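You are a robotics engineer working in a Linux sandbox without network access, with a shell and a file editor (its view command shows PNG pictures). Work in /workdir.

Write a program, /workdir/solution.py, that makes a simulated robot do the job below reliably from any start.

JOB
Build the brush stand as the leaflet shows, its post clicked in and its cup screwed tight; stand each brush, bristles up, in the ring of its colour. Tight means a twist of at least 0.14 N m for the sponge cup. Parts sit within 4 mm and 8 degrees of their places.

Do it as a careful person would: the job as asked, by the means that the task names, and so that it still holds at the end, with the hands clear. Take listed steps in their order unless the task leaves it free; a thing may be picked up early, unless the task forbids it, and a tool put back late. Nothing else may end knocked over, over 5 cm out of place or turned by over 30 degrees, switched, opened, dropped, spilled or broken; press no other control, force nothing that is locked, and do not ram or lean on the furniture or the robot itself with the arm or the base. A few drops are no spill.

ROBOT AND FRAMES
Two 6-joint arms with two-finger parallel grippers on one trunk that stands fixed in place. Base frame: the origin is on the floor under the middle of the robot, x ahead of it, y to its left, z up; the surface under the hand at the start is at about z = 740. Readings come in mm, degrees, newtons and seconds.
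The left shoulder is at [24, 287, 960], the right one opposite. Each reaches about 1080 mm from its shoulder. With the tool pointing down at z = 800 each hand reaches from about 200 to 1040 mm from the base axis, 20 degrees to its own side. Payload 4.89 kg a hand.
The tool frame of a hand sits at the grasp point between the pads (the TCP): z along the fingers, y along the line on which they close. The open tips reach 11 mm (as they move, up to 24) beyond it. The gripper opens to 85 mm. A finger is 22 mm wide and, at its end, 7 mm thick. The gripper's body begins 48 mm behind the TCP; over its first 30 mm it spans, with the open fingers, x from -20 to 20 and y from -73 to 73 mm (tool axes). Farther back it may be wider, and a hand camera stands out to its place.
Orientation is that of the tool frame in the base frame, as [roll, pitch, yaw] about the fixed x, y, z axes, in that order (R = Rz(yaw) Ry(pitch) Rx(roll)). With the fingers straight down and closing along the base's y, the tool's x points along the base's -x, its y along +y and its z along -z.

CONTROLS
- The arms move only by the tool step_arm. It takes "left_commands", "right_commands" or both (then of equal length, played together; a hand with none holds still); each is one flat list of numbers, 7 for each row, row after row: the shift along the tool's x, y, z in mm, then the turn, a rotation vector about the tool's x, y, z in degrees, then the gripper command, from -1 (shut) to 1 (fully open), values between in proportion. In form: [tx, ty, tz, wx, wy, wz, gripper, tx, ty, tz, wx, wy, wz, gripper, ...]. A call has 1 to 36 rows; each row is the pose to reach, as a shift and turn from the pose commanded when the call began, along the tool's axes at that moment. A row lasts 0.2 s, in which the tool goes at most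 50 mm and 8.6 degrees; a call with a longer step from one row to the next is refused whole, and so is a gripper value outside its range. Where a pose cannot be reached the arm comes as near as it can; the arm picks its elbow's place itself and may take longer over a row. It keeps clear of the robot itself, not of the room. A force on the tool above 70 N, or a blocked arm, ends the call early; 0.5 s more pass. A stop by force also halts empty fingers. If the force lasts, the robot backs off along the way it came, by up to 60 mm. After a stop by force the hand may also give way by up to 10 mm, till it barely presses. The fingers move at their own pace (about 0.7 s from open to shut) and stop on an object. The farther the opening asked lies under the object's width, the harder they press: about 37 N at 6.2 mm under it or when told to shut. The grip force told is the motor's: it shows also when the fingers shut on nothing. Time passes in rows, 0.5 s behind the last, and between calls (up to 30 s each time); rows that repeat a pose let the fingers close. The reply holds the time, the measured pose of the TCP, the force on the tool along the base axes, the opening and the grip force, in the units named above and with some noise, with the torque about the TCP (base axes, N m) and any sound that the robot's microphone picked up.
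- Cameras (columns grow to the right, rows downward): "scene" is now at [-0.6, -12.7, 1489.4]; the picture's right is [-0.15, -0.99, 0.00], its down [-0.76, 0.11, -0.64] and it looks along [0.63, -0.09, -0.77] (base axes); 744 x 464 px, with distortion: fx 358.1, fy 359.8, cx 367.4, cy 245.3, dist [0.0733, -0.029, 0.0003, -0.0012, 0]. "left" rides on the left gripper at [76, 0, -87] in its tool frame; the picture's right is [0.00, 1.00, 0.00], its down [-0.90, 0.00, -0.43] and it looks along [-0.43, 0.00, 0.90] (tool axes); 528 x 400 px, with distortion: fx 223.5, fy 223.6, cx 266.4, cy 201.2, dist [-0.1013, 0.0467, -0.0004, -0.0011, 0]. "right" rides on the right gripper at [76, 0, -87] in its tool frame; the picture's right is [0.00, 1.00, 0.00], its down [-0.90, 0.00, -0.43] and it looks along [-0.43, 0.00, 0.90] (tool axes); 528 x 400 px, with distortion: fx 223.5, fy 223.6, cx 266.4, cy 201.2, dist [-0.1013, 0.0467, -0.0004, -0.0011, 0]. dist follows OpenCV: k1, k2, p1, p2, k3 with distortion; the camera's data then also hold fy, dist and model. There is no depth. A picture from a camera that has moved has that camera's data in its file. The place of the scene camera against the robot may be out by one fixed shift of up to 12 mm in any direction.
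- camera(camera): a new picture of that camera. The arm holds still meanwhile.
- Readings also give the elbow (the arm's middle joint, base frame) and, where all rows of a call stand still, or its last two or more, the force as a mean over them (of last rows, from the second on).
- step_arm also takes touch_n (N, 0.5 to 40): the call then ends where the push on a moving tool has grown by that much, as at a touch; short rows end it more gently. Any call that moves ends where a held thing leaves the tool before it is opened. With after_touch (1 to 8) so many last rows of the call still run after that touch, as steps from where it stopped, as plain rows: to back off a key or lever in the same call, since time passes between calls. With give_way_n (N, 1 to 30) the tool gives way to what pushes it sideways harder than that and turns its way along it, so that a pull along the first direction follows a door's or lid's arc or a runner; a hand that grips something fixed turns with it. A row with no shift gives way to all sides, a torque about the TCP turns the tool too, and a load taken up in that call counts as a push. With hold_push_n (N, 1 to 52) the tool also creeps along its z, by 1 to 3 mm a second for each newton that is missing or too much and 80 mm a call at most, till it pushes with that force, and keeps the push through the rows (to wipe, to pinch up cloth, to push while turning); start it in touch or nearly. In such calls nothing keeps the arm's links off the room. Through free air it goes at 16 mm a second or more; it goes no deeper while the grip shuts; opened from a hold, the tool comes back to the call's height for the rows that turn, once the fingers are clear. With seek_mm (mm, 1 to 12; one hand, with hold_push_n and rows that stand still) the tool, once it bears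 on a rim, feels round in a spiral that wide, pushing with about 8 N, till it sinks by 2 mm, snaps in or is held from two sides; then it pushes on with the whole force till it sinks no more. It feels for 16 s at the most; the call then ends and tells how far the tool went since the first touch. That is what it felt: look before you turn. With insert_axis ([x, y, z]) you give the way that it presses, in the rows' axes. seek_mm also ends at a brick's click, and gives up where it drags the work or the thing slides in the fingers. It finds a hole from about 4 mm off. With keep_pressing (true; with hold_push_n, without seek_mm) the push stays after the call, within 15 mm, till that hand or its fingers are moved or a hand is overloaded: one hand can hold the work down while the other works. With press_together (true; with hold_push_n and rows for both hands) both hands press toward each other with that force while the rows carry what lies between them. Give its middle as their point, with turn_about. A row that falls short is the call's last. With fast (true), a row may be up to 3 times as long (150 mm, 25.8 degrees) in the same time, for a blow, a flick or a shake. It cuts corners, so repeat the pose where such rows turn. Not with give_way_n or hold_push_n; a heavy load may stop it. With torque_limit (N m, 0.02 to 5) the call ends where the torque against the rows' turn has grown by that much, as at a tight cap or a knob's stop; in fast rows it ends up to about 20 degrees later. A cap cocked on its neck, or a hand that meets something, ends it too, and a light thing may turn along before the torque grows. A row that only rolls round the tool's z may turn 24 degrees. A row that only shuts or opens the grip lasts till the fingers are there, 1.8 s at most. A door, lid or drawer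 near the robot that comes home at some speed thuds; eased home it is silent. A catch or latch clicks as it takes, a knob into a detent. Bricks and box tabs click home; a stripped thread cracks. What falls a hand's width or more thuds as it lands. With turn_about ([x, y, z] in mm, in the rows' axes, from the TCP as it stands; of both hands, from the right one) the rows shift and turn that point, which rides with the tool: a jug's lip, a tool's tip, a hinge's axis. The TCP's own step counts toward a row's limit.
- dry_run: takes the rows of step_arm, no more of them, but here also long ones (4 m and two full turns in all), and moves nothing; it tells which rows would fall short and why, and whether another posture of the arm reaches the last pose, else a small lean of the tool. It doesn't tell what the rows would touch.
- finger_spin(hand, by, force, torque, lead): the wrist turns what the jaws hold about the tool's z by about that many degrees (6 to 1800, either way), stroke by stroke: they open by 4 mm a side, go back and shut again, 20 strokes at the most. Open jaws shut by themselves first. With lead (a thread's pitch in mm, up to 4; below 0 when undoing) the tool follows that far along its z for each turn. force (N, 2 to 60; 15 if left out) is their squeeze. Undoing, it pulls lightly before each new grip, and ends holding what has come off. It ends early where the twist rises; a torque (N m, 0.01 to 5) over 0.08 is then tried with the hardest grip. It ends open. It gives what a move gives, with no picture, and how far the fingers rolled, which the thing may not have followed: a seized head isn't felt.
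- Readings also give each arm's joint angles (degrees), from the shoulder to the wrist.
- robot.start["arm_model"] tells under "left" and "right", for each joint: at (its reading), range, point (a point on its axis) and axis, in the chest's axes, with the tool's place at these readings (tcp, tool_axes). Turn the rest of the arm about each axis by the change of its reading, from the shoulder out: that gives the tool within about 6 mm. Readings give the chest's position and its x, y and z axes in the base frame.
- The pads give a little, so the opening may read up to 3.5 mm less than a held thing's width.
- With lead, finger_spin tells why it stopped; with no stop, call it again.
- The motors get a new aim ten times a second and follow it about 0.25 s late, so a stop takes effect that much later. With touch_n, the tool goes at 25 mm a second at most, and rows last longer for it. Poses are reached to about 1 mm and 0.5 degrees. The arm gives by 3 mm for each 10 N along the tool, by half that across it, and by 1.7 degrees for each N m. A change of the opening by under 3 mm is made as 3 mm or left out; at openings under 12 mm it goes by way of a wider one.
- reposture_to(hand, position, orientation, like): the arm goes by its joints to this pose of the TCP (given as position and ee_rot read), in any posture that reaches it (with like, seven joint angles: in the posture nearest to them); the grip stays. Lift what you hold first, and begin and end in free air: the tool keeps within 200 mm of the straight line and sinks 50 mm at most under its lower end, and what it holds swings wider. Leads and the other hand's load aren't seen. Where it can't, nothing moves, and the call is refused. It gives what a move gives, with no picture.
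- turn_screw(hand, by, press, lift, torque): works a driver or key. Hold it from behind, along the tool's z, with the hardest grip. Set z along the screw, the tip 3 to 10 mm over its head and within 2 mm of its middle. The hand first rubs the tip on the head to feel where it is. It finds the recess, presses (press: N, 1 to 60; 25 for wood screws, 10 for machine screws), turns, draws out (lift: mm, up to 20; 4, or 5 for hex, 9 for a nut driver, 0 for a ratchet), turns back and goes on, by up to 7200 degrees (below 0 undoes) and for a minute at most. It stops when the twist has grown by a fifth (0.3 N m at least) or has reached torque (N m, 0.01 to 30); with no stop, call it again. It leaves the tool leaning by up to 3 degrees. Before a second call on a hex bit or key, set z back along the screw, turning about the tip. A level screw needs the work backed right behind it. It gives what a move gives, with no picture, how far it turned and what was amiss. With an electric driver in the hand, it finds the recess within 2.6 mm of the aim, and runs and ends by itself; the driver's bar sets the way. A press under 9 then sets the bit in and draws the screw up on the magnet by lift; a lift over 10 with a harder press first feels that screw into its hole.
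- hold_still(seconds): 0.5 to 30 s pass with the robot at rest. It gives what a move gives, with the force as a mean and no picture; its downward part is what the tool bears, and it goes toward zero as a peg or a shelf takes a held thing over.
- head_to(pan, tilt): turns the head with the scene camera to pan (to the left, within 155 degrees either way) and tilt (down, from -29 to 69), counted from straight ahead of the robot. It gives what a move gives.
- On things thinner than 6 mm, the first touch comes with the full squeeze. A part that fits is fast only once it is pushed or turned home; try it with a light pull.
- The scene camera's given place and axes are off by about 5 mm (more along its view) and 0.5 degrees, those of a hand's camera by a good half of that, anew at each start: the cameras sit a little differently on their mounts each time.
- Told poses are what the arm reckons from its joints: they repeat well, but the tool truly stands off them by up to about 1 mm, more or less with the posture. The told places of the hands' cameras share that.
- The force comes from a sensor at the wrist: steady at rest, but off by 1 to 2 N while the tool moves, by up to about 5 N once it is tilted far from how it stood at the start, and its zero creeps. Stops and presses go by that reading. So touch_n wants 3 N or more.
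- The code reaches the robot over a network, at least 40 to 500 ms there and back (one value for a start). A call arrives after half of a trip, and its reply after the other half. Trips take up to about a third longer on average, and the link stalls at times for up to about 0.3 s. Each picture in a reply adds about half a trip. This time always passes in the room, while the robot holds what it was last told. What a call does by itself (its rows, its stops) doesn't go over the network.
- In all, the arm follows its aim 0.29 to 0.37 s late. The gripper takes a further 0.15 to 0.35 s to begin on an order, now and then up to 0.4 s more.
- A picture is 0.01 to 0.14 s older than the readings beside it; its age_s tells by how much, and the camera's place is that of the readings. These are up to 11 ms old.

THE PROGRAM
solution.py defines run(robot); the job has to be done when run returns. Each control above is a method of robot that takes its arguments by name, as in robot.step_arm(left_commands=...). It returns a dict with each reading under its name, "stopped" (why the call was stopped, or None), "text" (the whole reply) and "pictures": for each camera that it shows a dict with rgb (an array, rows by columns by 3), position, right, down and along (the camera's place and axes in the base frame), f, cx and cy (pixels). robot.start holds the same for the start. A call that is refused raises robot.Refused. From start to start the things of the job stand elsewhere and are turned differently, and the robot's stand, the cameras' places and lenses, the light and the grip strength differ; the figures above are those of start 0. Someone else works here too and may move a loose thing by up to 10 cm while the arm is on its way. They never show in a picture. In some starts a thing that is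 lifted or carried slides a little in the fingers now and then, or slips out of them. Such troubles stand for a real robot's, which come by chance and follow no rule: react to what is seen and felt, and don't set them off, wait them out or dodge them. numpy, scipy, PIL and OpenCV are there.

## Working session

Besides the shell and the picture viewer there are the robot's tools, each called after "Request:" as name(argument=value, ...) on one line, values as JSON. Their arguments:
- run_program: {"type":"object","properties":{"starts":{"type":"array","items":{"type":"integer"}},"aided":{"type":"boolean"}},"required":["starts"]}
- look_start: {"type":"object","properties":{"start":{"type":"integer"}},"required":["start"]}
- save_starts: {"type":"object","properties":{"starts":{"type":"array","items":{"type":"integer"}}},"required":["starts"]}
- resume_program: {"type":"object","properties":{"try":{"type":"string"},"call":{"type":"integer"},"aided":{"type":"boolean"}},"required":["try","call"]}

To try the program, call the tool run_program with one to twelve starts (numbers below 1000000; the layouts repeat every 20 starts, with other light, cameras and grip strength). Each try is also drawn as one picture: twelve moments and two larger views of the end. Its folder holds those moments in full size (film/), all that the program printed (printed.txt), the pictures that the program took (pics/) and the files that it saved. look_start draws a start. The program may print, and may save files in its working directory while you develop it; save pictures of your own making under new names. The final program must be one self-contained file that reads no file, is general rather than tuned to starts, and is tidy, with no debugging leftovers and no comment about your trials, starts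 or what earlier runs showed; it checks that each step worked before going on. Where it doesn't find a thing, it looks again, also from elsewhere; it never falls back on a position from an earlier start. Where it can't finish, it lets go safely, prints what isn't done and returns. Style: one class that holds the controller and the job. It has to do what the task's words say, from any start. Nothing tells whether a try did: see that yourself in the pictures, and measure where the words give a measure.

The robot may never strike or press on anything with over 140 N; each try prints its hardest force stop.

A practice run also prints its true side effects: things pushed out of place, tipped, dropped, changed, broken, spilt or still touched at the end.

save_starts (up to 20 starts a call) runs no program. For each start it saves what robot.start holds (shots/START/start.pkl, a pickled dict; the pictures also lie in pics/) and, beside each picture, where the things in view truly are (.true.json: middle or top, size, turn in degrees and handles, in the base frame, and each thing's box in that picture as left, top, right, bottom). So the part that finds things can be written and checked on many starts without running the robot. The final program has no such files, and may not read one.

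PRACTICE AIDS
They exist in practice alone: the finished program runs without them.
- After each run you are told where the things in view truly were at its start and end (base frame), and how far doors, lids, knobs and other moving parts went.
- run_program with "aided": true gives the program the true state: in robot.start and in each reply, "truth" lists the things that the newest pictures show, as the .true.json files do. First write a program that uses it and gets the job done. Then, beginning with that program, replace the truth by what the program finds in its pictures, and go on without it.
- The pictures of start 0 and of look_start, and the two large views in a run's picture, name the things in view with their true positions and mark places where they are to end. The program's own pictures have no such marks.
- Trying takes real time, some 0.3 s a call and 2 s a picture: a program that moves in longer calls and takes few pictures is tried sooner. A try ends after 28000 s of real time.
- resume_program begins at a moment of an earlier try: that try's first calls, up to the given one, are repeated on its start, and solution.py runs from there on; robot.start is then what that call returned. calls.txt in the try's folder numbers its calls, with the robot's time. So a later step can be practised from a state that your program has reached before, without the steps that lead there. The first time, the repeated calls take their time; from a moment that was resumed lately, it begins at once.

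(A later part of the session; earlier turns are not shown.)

```bash
cd /workdir && ls && wc -l src/*.py && cat build.sh
```

```text
__pycache__
build.sh
dev
pics
runs
shots
solution.py
src
src_020
start0
  429 src/a_head.py
  447 src/b_see.py
  798 src/c_class.py
 1674 total
#!/bin/bash
cd /workdir
cat src/a_head.py src/b_see.py src/c_class.py > solution.py
if [ -n "$1" ]; then cat dev/wrap.py >> solution.py; fi
if [ -n "$2" ]; then cat dev/$2.py >> solution.py; fi
python3 -m py_compile solution.py && wc -l solution.py
```

```bash
cd /workdir && cat src/a_head.py
```

```text
"""Builds the brush stand and stands each brush in the ring of its colour.

Lengths are in mm, angles in degrees, forces in N. A pose is a 4 x 4 matrix in
the base frame. A thing's own frame has its origin in the middle of its
underside and z along its axis.
"""
from contextlib import suppress
from functools import lru_cache
from itertools import product
from types import SimpleNamespace

import cv2
import numpy as np
from scipy.ndimage import gaussian_filter, maximum_filter
from scipy.optimize import least_squares, linear_sum_assignment, minimize
from scipy.spatial.transform import Rotation

HANDS = ("left", "right")
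OTHER = {"left": "right", "right": "left"}
SIDE = {"left": 1, "right": -1}
X, Y, Z = np.eye(3)
DOWN = np.diag([-1.0, 1.0, -1.0])

# The parts in the leaflet's order. Heights of each one's underside over the foot's: at its
# place, where it first meets the stand, and up to where it may come to a stop on its way in.
PARTS = {
    "post": (6.0, 22.0, 15.0), "black sleeve": (22.0, 127.5, 60.0), "disc": (58.0, 127.5, 66.0),
    "gold sleeve": (78.0, 127.5, 90.0), "cup": (118.5, 127.5, 124.5), "egg": (137.0, 146.0, 142.0),
}
BRUSH_HEIGHTS = (6.0, 64.5, 16.0)
BRUSH_ORDER = ("purple", "green", "yellow", "red", "teal", "pink", "white", "orange", "blue")
ORDER = (*PARTS, *BRUSH_ORDER)
# The post's tip meets the gripper's palm before this sleeve is down; it slides the rest.
SLIDE = {"black sleeve": 20.0}
# The pitch of the cup's thread, and the twist in N m that leaves it safely tight.
PITCH, TIGHT = 0.8, 0.2
# How deep the post stands in the parts board, and the opening that holds the soft egg.
POST_SLOT, EGG_GRIP = 12.0, 25.0

# Brushes in the order of their rings, anticlockwise from the back:
# the handle's diameter and length, the whole length, the head's radius.
BRUSHES = {
    "purple": (16.0, 102, 159, 13.5), "yellow": (11.0, 100, 144, 4.5),
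    "red": (14.5, 100, 163, 13.0), "teal": (11.0, 102, 149, 5.5),
    "pink": (16.0, 101, 173, 17.0), "white": (13.0, 103, 167, 10.0),
    "orange": (11.0, 97, 139, 4.5), "blue": (14.0, 103, 163, 11.0),
    "green": (11.0, 100, 139, 4.0),
}
RING_CIRCLE = 60.0
BLOCK_HOLES = [(x, y, 6.0) for x in (-75, 0, 75) for y in (-60, 0, 60)]

# Colours against the table's white: hue, its tolerance, then the ranges of
# chroma and of lightness, both as logarithms.
COLOURS = {
    "mint": (155, 40, 0.07, 0.45, -1.3, 9), "wood": (52, 28, 0.11, 0.42, -1.1, 9),
    "gold": (62, 26, 0.36, 9, -9, 9), "brass": (68, 26, 0.17, 9, -9, 9),
    "black": (0, 180, -9, 0.40, -9, -0.85), "white": (0, 180, -9, 0.24, -0.85, 9),
    "rose": (-20, 14, 0.33, 9, -1.1, 9), "crimson": (-10, 16, 0.42, 9, -9, 9),
    "purple": (-62, 24, 0.27, 9, -1.4, 9), "yellow": (72, 17, 0.40, 9, -1.3, 9),
    "red": (-7, 13, 0.50, 9, -9, 9), "teal": (183, 24, 0.24, 9, -1.5, 9),
    "pink": (-22, 16, 0.20, 0.72, -1.0, 9), "orange": (36, 17, 0.40, 9, -1.3, 9),
    "blue": (240, 25, 0.28, 9, -1.5, 9), "green": (130, 28, 0.25, 9, -1.6, 9),
}

# Straight edges of the open gripper's outline, on its +y side (tool frame).
GRIPPER_EDGES = np.array([
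    [[11.07, 46, 7.09], [11.07, 51, 7.09]], [[-3, 42.1, 9.49], [8, 42.1, 9.49]],
    [[-9.84, 42.11, -26], [-9.84, 42.11, 1]], [[16.88, 25, -54.5], [16.88, 33, -45.14]],
    [[11.45, 9, -49.5], [11.45, 14, -49.5]], [[12.86, 72.79, -42], [12.86, 72.02, -48]],
    [[8.23, 54.97, -13], [8.23, 54.98, -23]], [[8.39, 60, -32.5], [8.39, 64, -34.04]],
])
OPEN = 85.0
TABLE = 740.0
WRIST = 242.0
READY = 65.0
PARKING = {"left": (-100, 560, 280), "right": (-30, -400, 280)}


# ---------------------------------------------------------------- geometry

def turn(axis, degrees):
    return Rotation.from_rotvec(np.asarray(axis, float) * np.radians(degrees)).as_matrix()


def pose(place=(0, 0, 0), axes=None):
    matrix = np.eye(4)
    matrix[:3, 3] = place
    if axes is not None:
        matrix[:3, :3] = axes
    return matrix


def pointing(place, axis):
    """The pose whose z is along an axis and whose y is level."""
    yaw, tilt = np.degrees([np.arctan2(axis[1], axis[0]), np.arccos(np.clip(axis[2], -1, 1))])
    return pose(place, turn(Z, yaw) @ turn(Y, tilt))


def inverse(frame):
    return pose(-frame[:3, :3].T @ frame[:3, 3], frame[:3, :3].T)


def carry(frame, points):
    return np.asarray(points, float) @ frame[:3, :3].T + frame[:3, 3]


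def shifted(frame, by):
    return pose(frame[:3, 3] + by, frame[:3, :3])


def nudged(frame, change, about=(0, 0, 0)):
    """The pose after a shift and a turn about a point, all in its own axes."""
    axes = turn(change[3:], 1)
    return frame @ pose(np.asarray(change[:3]) + about - axes @ about, axes)


def wrap(degrees):
    return (degrees + 180.0) % 360.0 - 180.0


def yaw_of(frame):
    return np.degrees(np.arctan2(-frame[0, 1], frame[1, 1]))


def tilt_of(frame):
    return np.degrees(np.arccos(np.clip(frame[2, 2], -1, 1)))


def lies(frame):
    return tilt_of(frame) > 20


def gap(one, other):
    return float(np.linalg.norm(one[:3, 3] - other[:3, 3]))


def angle_between(one, other):
    return np.degrees(np.arccos(np.clip((np.sum(one[:3, :3] * other[:3, :3]) - 1) / 2, -1, 1)))


def raised(frame, height):
    return shifted(frame, (height - frame[2, 3]) * Z)


def backed_off(tool, by):
    return shifted(tool, -by * tool[:3, 2])


def tool_axes(yaw, lean=0.0, roll=0.0):
    """Fingers down; with a positive lean the camera's side of the hand is low."""
    return turn(Z, yaw) @ turn(Y, -lean) @ turn(X, roll) @ DOWN


def upright(tool):
    return pose(tool[:3, 3], tool_axes(yaw_of(tool)))


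def heading(hand, tool):
    """The direction in which the arm reaches out for a pose."""
    x, y, _ = carry(tool, -WRIST * Z) - (60, 420 * SIDE[hand], 0)
    return np.degrees(np.arctan2(y, x) + SIDE[hand] * np.arcsin(133 / max(np.hypot(x, y), 133)))


def tool_angles(hand, tool, wrist=0.0):
    """Yaw, lean and roll; the yaw is the one that turns the wrist by about `wrist`."""
    yaw, pitch, roll = Rotation.from_matrix(tool[:3, :3] @ DOWN).as_euler("ZYX", degrees=True)
    middle = heading(hand, tool) + wrist
    return np.array([middle + wrap(yaw - middle), -pitch, roll])


def straight_path(hand, start, target, step, swing, wrist=0.0):
    """Poses along a line, gentle at both ends, that keep the wrist within its range."""
    first = tool_angles(hand, start, wrist)
    change = tool_angles(hand, target) - first
    if abs(wrap(change[0])) < 10:
        change[0] = wrap(change[0])
    count = int(np.ceil(max(gap(start, target) / step, np.linalg.norm(change) / swing, 1)))
    shares = np.append((np.arange(count) + 0.5) / count, 1.0)
    return [pose(start[:3, 3] + share * (target - start)[:3, 3],
                 tool_axes(*(first + share * change))) for share in shares]


def path_through(hand, corners, step, swing, wrist):
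    return [tool for start, end in zip(corners, corners[1:])
            for tool in straight_path(hand, start, end, step, swing, wrist)]


def facing(point, distance, yaw, lean):
    """The tool's pose in which its camera has a free view of a point."""
    axes = tool_axes(yaw, lean)
    return pose(point - axes @ (76 - 0.17 * distance, 0, distance - 87), axes)


CAMERA_MOUNT = pose((76, 0, -87), np.array([[0, 1, 0], [-0.9026, 0, -0.4305],
                                            [-0.4305, 0, 0.9026]]).T)


# ------------------------------------------------------------------ shapes

def lathe(profile, grow=0.0, at=(0, 0), sides=24):
    """Points on a round body, given as (height, radius) pairs."""
    heights, radii = np.array(profile, float).T
    if len(heights) > 1:
        heights[[0, -1]] += (-grow, grow)
    angle = np.linspace(0, 2 * np.pi, sides, endpoint=False)
    return np.vstack([np.column_stack([at[0] + (r + grow) * np.cos(angle),
                                       at[1] + (r + grow) * np.sin(angle),
                                       np.full(sides, z)]) for z, r in zip(heights, radii)])


def brick(low, high, grow=0.0):
    return np.array([(x, y, z) for x in (low[0] - grow, high[0] + grow)
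                     for y in (low[1] - grow, high[1] + grow)
                     for z in (low[2] - grow, high[2] + grow)], float)


def plate(height, grow=0.0):
    """The outline that foot and disc share: round, with a flat at the front."""
    points = lathe([(0, 86), (height, 86)], grow, sides=72)
    points[:, 0] = np.maximum(points[:, 0], -78 - grow)
    return points


def piece(colour, shape, *size, weight=1.0, band=3.5, **more):
    """A convex part of a thing in one colour, and the band round it that is not."""
    return SimpleNamespace(colour=colour, weight=weight, points=shape(*size, **more),
                           halo=shape(*size, grow=band, **more))


def ring_place(colour):
    return turn(Z, 40 * list(BRUSHES).index(colour)) @ (RING_CIRCLE * X)


def make_shapes():
    """For each thing: its pieces as seen, its bulk as stacked cylinders, the width and height
    of its grip, its tilts when lying, and the turn after which it is alike again."""
    def thing(pieces, bulk=(), width=0.0, grip=0.0, tilts=(), alike=15, seen=0.3):
        points = np.vstack([one.points for one in pieces])
        skin = [lathe([(z, radius) for z in np.linspace(low, high, 2 + int(high - low) // 15)],
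                      sides=8 + int(radius) // 2) for low, high, radius in bulk]
        skin = np.vstack(skin or [points])
        return SimpleNamespace(pieces=pieces, points=points, outlines=[pieces[0].points], bulk=bulk,
                               skin=skin, length=skin[:, 2].max(), width=width, grip=grip,
                               tilts=tilts, alike=alike, seen=seen)

    def box(colour, low, high):
        return thing([piece(colour, brick, low, high, band=8)], alike=180)

    def rings(colour_of, height, extra, **more):
        return [piece(colour_of(colour), lathe, [(height, size[0] / 2 + extra)],
                      at=ring_place(colour), **more) for colour, size in BRUSHES.items()]

    egg = [(0, 8.5), (6, 15.6), (16, 19.4), (28, 18.7), (42, 12.4), (54, 3.5)]
    shapes = {
        "table": box("white", (-2000, -2000, -50), (2000, 2000, 0)),
        "leaflet": box("white", (0, -260, -20), (150, 260, 335)),
        "board": box("laden wood", (-140, -105, 0), (140, 105, 16)),
        "block": box("crimson", (-104.5, -87.5, 0), (104.5, 87.5, 36)),
        "foot": thing([piece("mint", plate, 22)] + rings(lambda _: "hollow", 22, 3.3, weight=0.06),
                      [(0, 22, 86)], alike=360),
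        "post": thing([piece("gold", brick, (-4.5, -7, 0), (4.5, 7, 107)),
                       piece("brass", lathe, [(111, 2.5), (121, 2.5)], weight=0.2, band=2.5)],
                      [(0, 109, 7), (109, 121, 2.5)], 14, 80, (90,), 180),
        "black sleeve": thing([piece("black", lathe, [(0, 13.5), (36, 13.5)])],
                              [(0, 36, 13.5)], 27, 31, (90,)),
        "disc": thing([piece("black", plate, 6.5, weight=0.5)]
                      + rings(lambda colour: colour, 6.5, 8.4, weight=0.2, band=7),
                      [(0, 6.5, 86), (6.5, 20, 16)], 32, 21.5, (), 360),
        "gold sleeve": thing([piece("gold", lathe, [(0, 13.5), (40, 13.5)])],
                             [(0, 40, 13.5)], 27, 28, (90,)),
        "cup": thing([piece("gold", lathe, [(0, 14), (17, 20.3), (27, 20.3)])],
                     [(0, 14, 14), (14, 27, 20.5)], 41, 23, (69,)),
        "egg": thing([piece("rose", lathe, egg)], [(0, 5, 14), (5, 36, 19.5), (36, 54, 13)],
                     39, 26, (77, 95, 114)),
    }
    shapes["cup"].outlines = [lathe([(0, 14), (16, 14)]), lathe([(16, 20.3), (27, 20.3)])]
    for colour, (width, handle, length, head) in BRUSHES.items():
        radius, neck, waist = width / 2, min(132, length - 10), 0.75 * head
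        grip = [(0, 0.72 * radius), (72, radius), (handle, 0.95 * radius)]
        crown = [piece("brass", lathe, [(handle, radius), (neck, waist)], weight=0.4),
                 piece("black", lathe, [(neck, waist), ((neck + length) / 2, 0.9 * head)], weight=0.4)]
        bulk = [(0, 116, radius), (116, neck + 4, max(radius, waist)), (neck + 4, length, head)]
        tilt = 90 - np.degrees(max(0.28 * radius / 72, (0.9 * head - 0.72 * radius) / length))
        shapes[colour] = thing([piece(colour, lathe, grip)] + crown, bulk, width, 85, (tilt,), seen=0.15)
        shapes[colour + " top"] = thing([piece(colour, lathe, grip[1:])] + crown, bulk, seen=0.25)
    return shapes


SHAPES = make_shapes()


def knuckle_depth(opening):
    """Where the fingers' joints lie along the tool's z."""
    return np.sqrt(57.5 ** 2 - (opening / 2 - 5.7) ** 2) - 77.5


def tip_depth(opening):
    return knuckle_depth(opening) + 44.5


def gripper_parts(opening):
    """The gripper as convex prisms: an outline in y and z, and half a thickness."""
    pad, joint = opening / 2, knuckle_depth(opening)
    crank = np.interp(opening, (0, 45, 85), (-65, -77, -89))
    side = [
        ([(pad, joint + 7), (pad, joint + 44.5), (pad + 7, joint + 44.5), (pad + 13, joint + 34),
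          (pad + 14, joint + 7)], 11),
        ([(pad + 1, joint + 7), (pad + 14, joint + 7), (pad + 32, joint - 2),
          (pad + 30, joint - 12), (pad + 1, joint - 6)], 13.5),
        ([(pad + 1, joint + 3), (pad + 14, joint - 2), (20, -80), (6, -75)], 19.5),
        ([(pad + 19, joint - 4), (pad + 32, joint - 3), (70, crank), (54, crank)], 13.5),
    ]
    mirrored = [([(-y, z) for y, z in outline], half) for outline, half in side]
    body = [([(-20, -48), (20, -48), (38, -64), (-38, -64)], 20),
            ([(-22, -62), (22, -62), (38, -80), (-38, -80)], 32)]
    return side + mirrored + body


@lru_cache(maxsize=None)
def gripper_balls(opening):
    """The hand, its camera and the wrist as balls: x, y, z, radius."""
    balls = [(82, 0, -98, 24), (62, 0, -125, 14), (0, 0, -WRIST, 65)]
    balls += [(0, 0, z, 42) for z in (-110, -140, -170, -200)]
    for outline, half in gripper_parts(opening):
        for start, end in zip(outline, outline[1:] + outline[:1]):
            steps = int(np.hypot(*np.subtract(end, start)) / 8) + 1
            balls += [(x, y, z, 0) for y, z in np.linspace(start, end, steps, endpoint=False)
                      for x in np.linspace(-half, half, 2 + int(half / 6))]
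    return np.array(balls, float)


def arm_balls(hand, tool, opening):
    """The hand and the joints of the wrist, as balls in the base frame."""
    balls = gripper_balls(round(opening))
    across = turn(Z, heading(hand, tool)) @ Y
    ahead = np.cross(tool[:3, 2], across)
    joint = carry(tool, -WRIST * Z) - 100 * ahead / np.linalg.norm(ahead)
    return np.vstack([np.column_stack([carry(tool, balls[:, :3]), balls[:, 3]])]
                     + [np.append(joint + SIDE[hand] * out * across, 62) for out in (0, 65, 130)])


def distance_to(name, frame, points):
    """How far points lie outside a thing; negative inside it."""
    def outside(*beyond):
        beyond = np.array(beyond)
        return np.linalg.norm(np.maximum(beyond, 0), axis=0) + np.minimum(beyond.max(0), 0)

    shape, local = SHAPES[name], carry(inverse(frame), points)
    if not shape.bulk:
        return outside(*np.maximum(shape.skin.min(0) - local, local - shape.skin.max(0)).T)
    out, up = np.hypot(local[:, 0], local[:, 1]), local[:, 2]
    return np.min([outside(out - radius, np.maximum(low - up, up - high))
                   for low, high, radius in shape.bulk], 0)


def room_for(balls, things):
    """The least distance of some balls from each thing that is within 20 mm."""
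    rooms = [20.0]
    for name, frame in things.items():
        skin, reach = carry(frame, SHAPES[name].skin), balls[:, 3:] + 20
        near = balls[((balls[:, :3] > skin.min(0) - reach)
                      & (balls[:, :3] < skin.max(0) + reach)).all(1)]
        if len(near):
            rooms.append((distance_to(name, frame, near[:, :3]) - near[:, 3]).min())
    return np.array(rooms)


def crowding(hand, tools, opening, things):
    """A cost for passing close to things with the hand at these poses."""
    rooms = room_for(np.vstack([arm_balls(hand, tool, opening) for tool in tools]), things)
    return np.exp(-rooms / 3).sum() if rooms.min() > 0.8 else np.inf


def grasp_depth(name, frame, grip, lean):
    """How far beyond the TCP a thing is held, so that the fingers stay off what it rests on."""
    shape = SHAPES[name]
    tool = frame @ pose(grip * Z, tool_axes(0, abs(lean)))
    lowest = carry(tool, [(x, 0, tip_depth(shape.width)) for x in (-11, 11)])[:, 2].min()
    floor = carry(frame, shape.points)[:, 2].min()
    return max(15.0 if name in BRUSHES else 10.0, (lowest - floor - 2.0) / min(tool[2, 2], -0.1))


def holds_for(name, frame, target):
    """The heights and leans of the grips that may bring a thing to a target, the best first.

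    A long thing is stood up only with the camera low, from where that sees its end."""
    grips, leans = [SHAPES[name].grip], [0]
    if lies(target):
        leans = [side * (tilt_of(target) + more) for more in (0, 15, -15, 30) for side in (1, -1)]
        if name in BRUSHES:
            grips = (70, 95, 45, 120, 20)
            leans = [side * lean for lean in (90, 70, 110, 50, 130, 35, 145) for side in (1, -1)]
    elif name in BRUSHES:
        leans = (45, 35, 55, 25, 65)
    elif lies(frame):
        leans = (45, 55, 35, 65) + (() if name == "post" else (-55, -65))
    return [(grip, lean, grasp_depth(name, target if lies(target) else frame, grip, lean))
            for lean in leans for grip in grips]


def ways_to_hold(hand, name, frame, hold, things, any_side):
    """The free ways for a hand to come to a thing at a pose, and to leave with it or without."""
    (grip, lean, depth), shape, ways = hold, SHAPES[name], []
    others = {other: at for other, at in things.items() if other != name}
    for yaw in range(0, 360, max(15, shape.alike % 360)) if any_side else [180 * (lean < 0)]:
        tool = backed_off(frame @ pose(grip * Z, tool_axes(yaw, lean)), depth)
        wrist = abs(wrap(tool_angles(hand, tool)[0] - heading(hand, tool)))
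        if wrist > 160 or tool[2, 2] > -0.3:
            continue
        shut = [shifted(tool, up * Z) for up in (20, 40, 65, 90, 120)]
        apart = [backed_off(tool, by) for by in (0, 20, 40)]
        apart += [shifted(backed_off(tool, READY), up * Z) for up in (0, 30, 60)]
        cost = 0.0005 * wrist + crowding(hand, shut, shape.width, others)
        if cost < np.inf:
            more, opening = min((crowding(hand, apart, opening, {**others, name: frame}), opening)
                                for opening in (shape.width + 12, shape.width + 24))
            if more < np.inf:
                ways.append(SimpleNamespace(cost=cost + more, yaw=yaw, tool=tool, opening=opening,
                                            grasp=inverse(frame) @ tool, grip=grip, in_reach=None))
    return ways


def between_pads(name, held, grip):
    """A thing's pose in the tool frame once the pads have centred and squared it."""
    x, y, z = held[:3, 2]
    axes = turn((-z, 0, x) / np.hypot(x, z), -np.degrees(np.arcsin(y))) @ held[:3, :3]
    if name == "post":
        axes = axes @ turn(Z, -np.degrees(np.arctan(axes[1, 0] / axes[1, 1])))
    return pose(carry(held, grip * Z) * (1, 0, 1) - axes @ (grip * Z), axes)
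```

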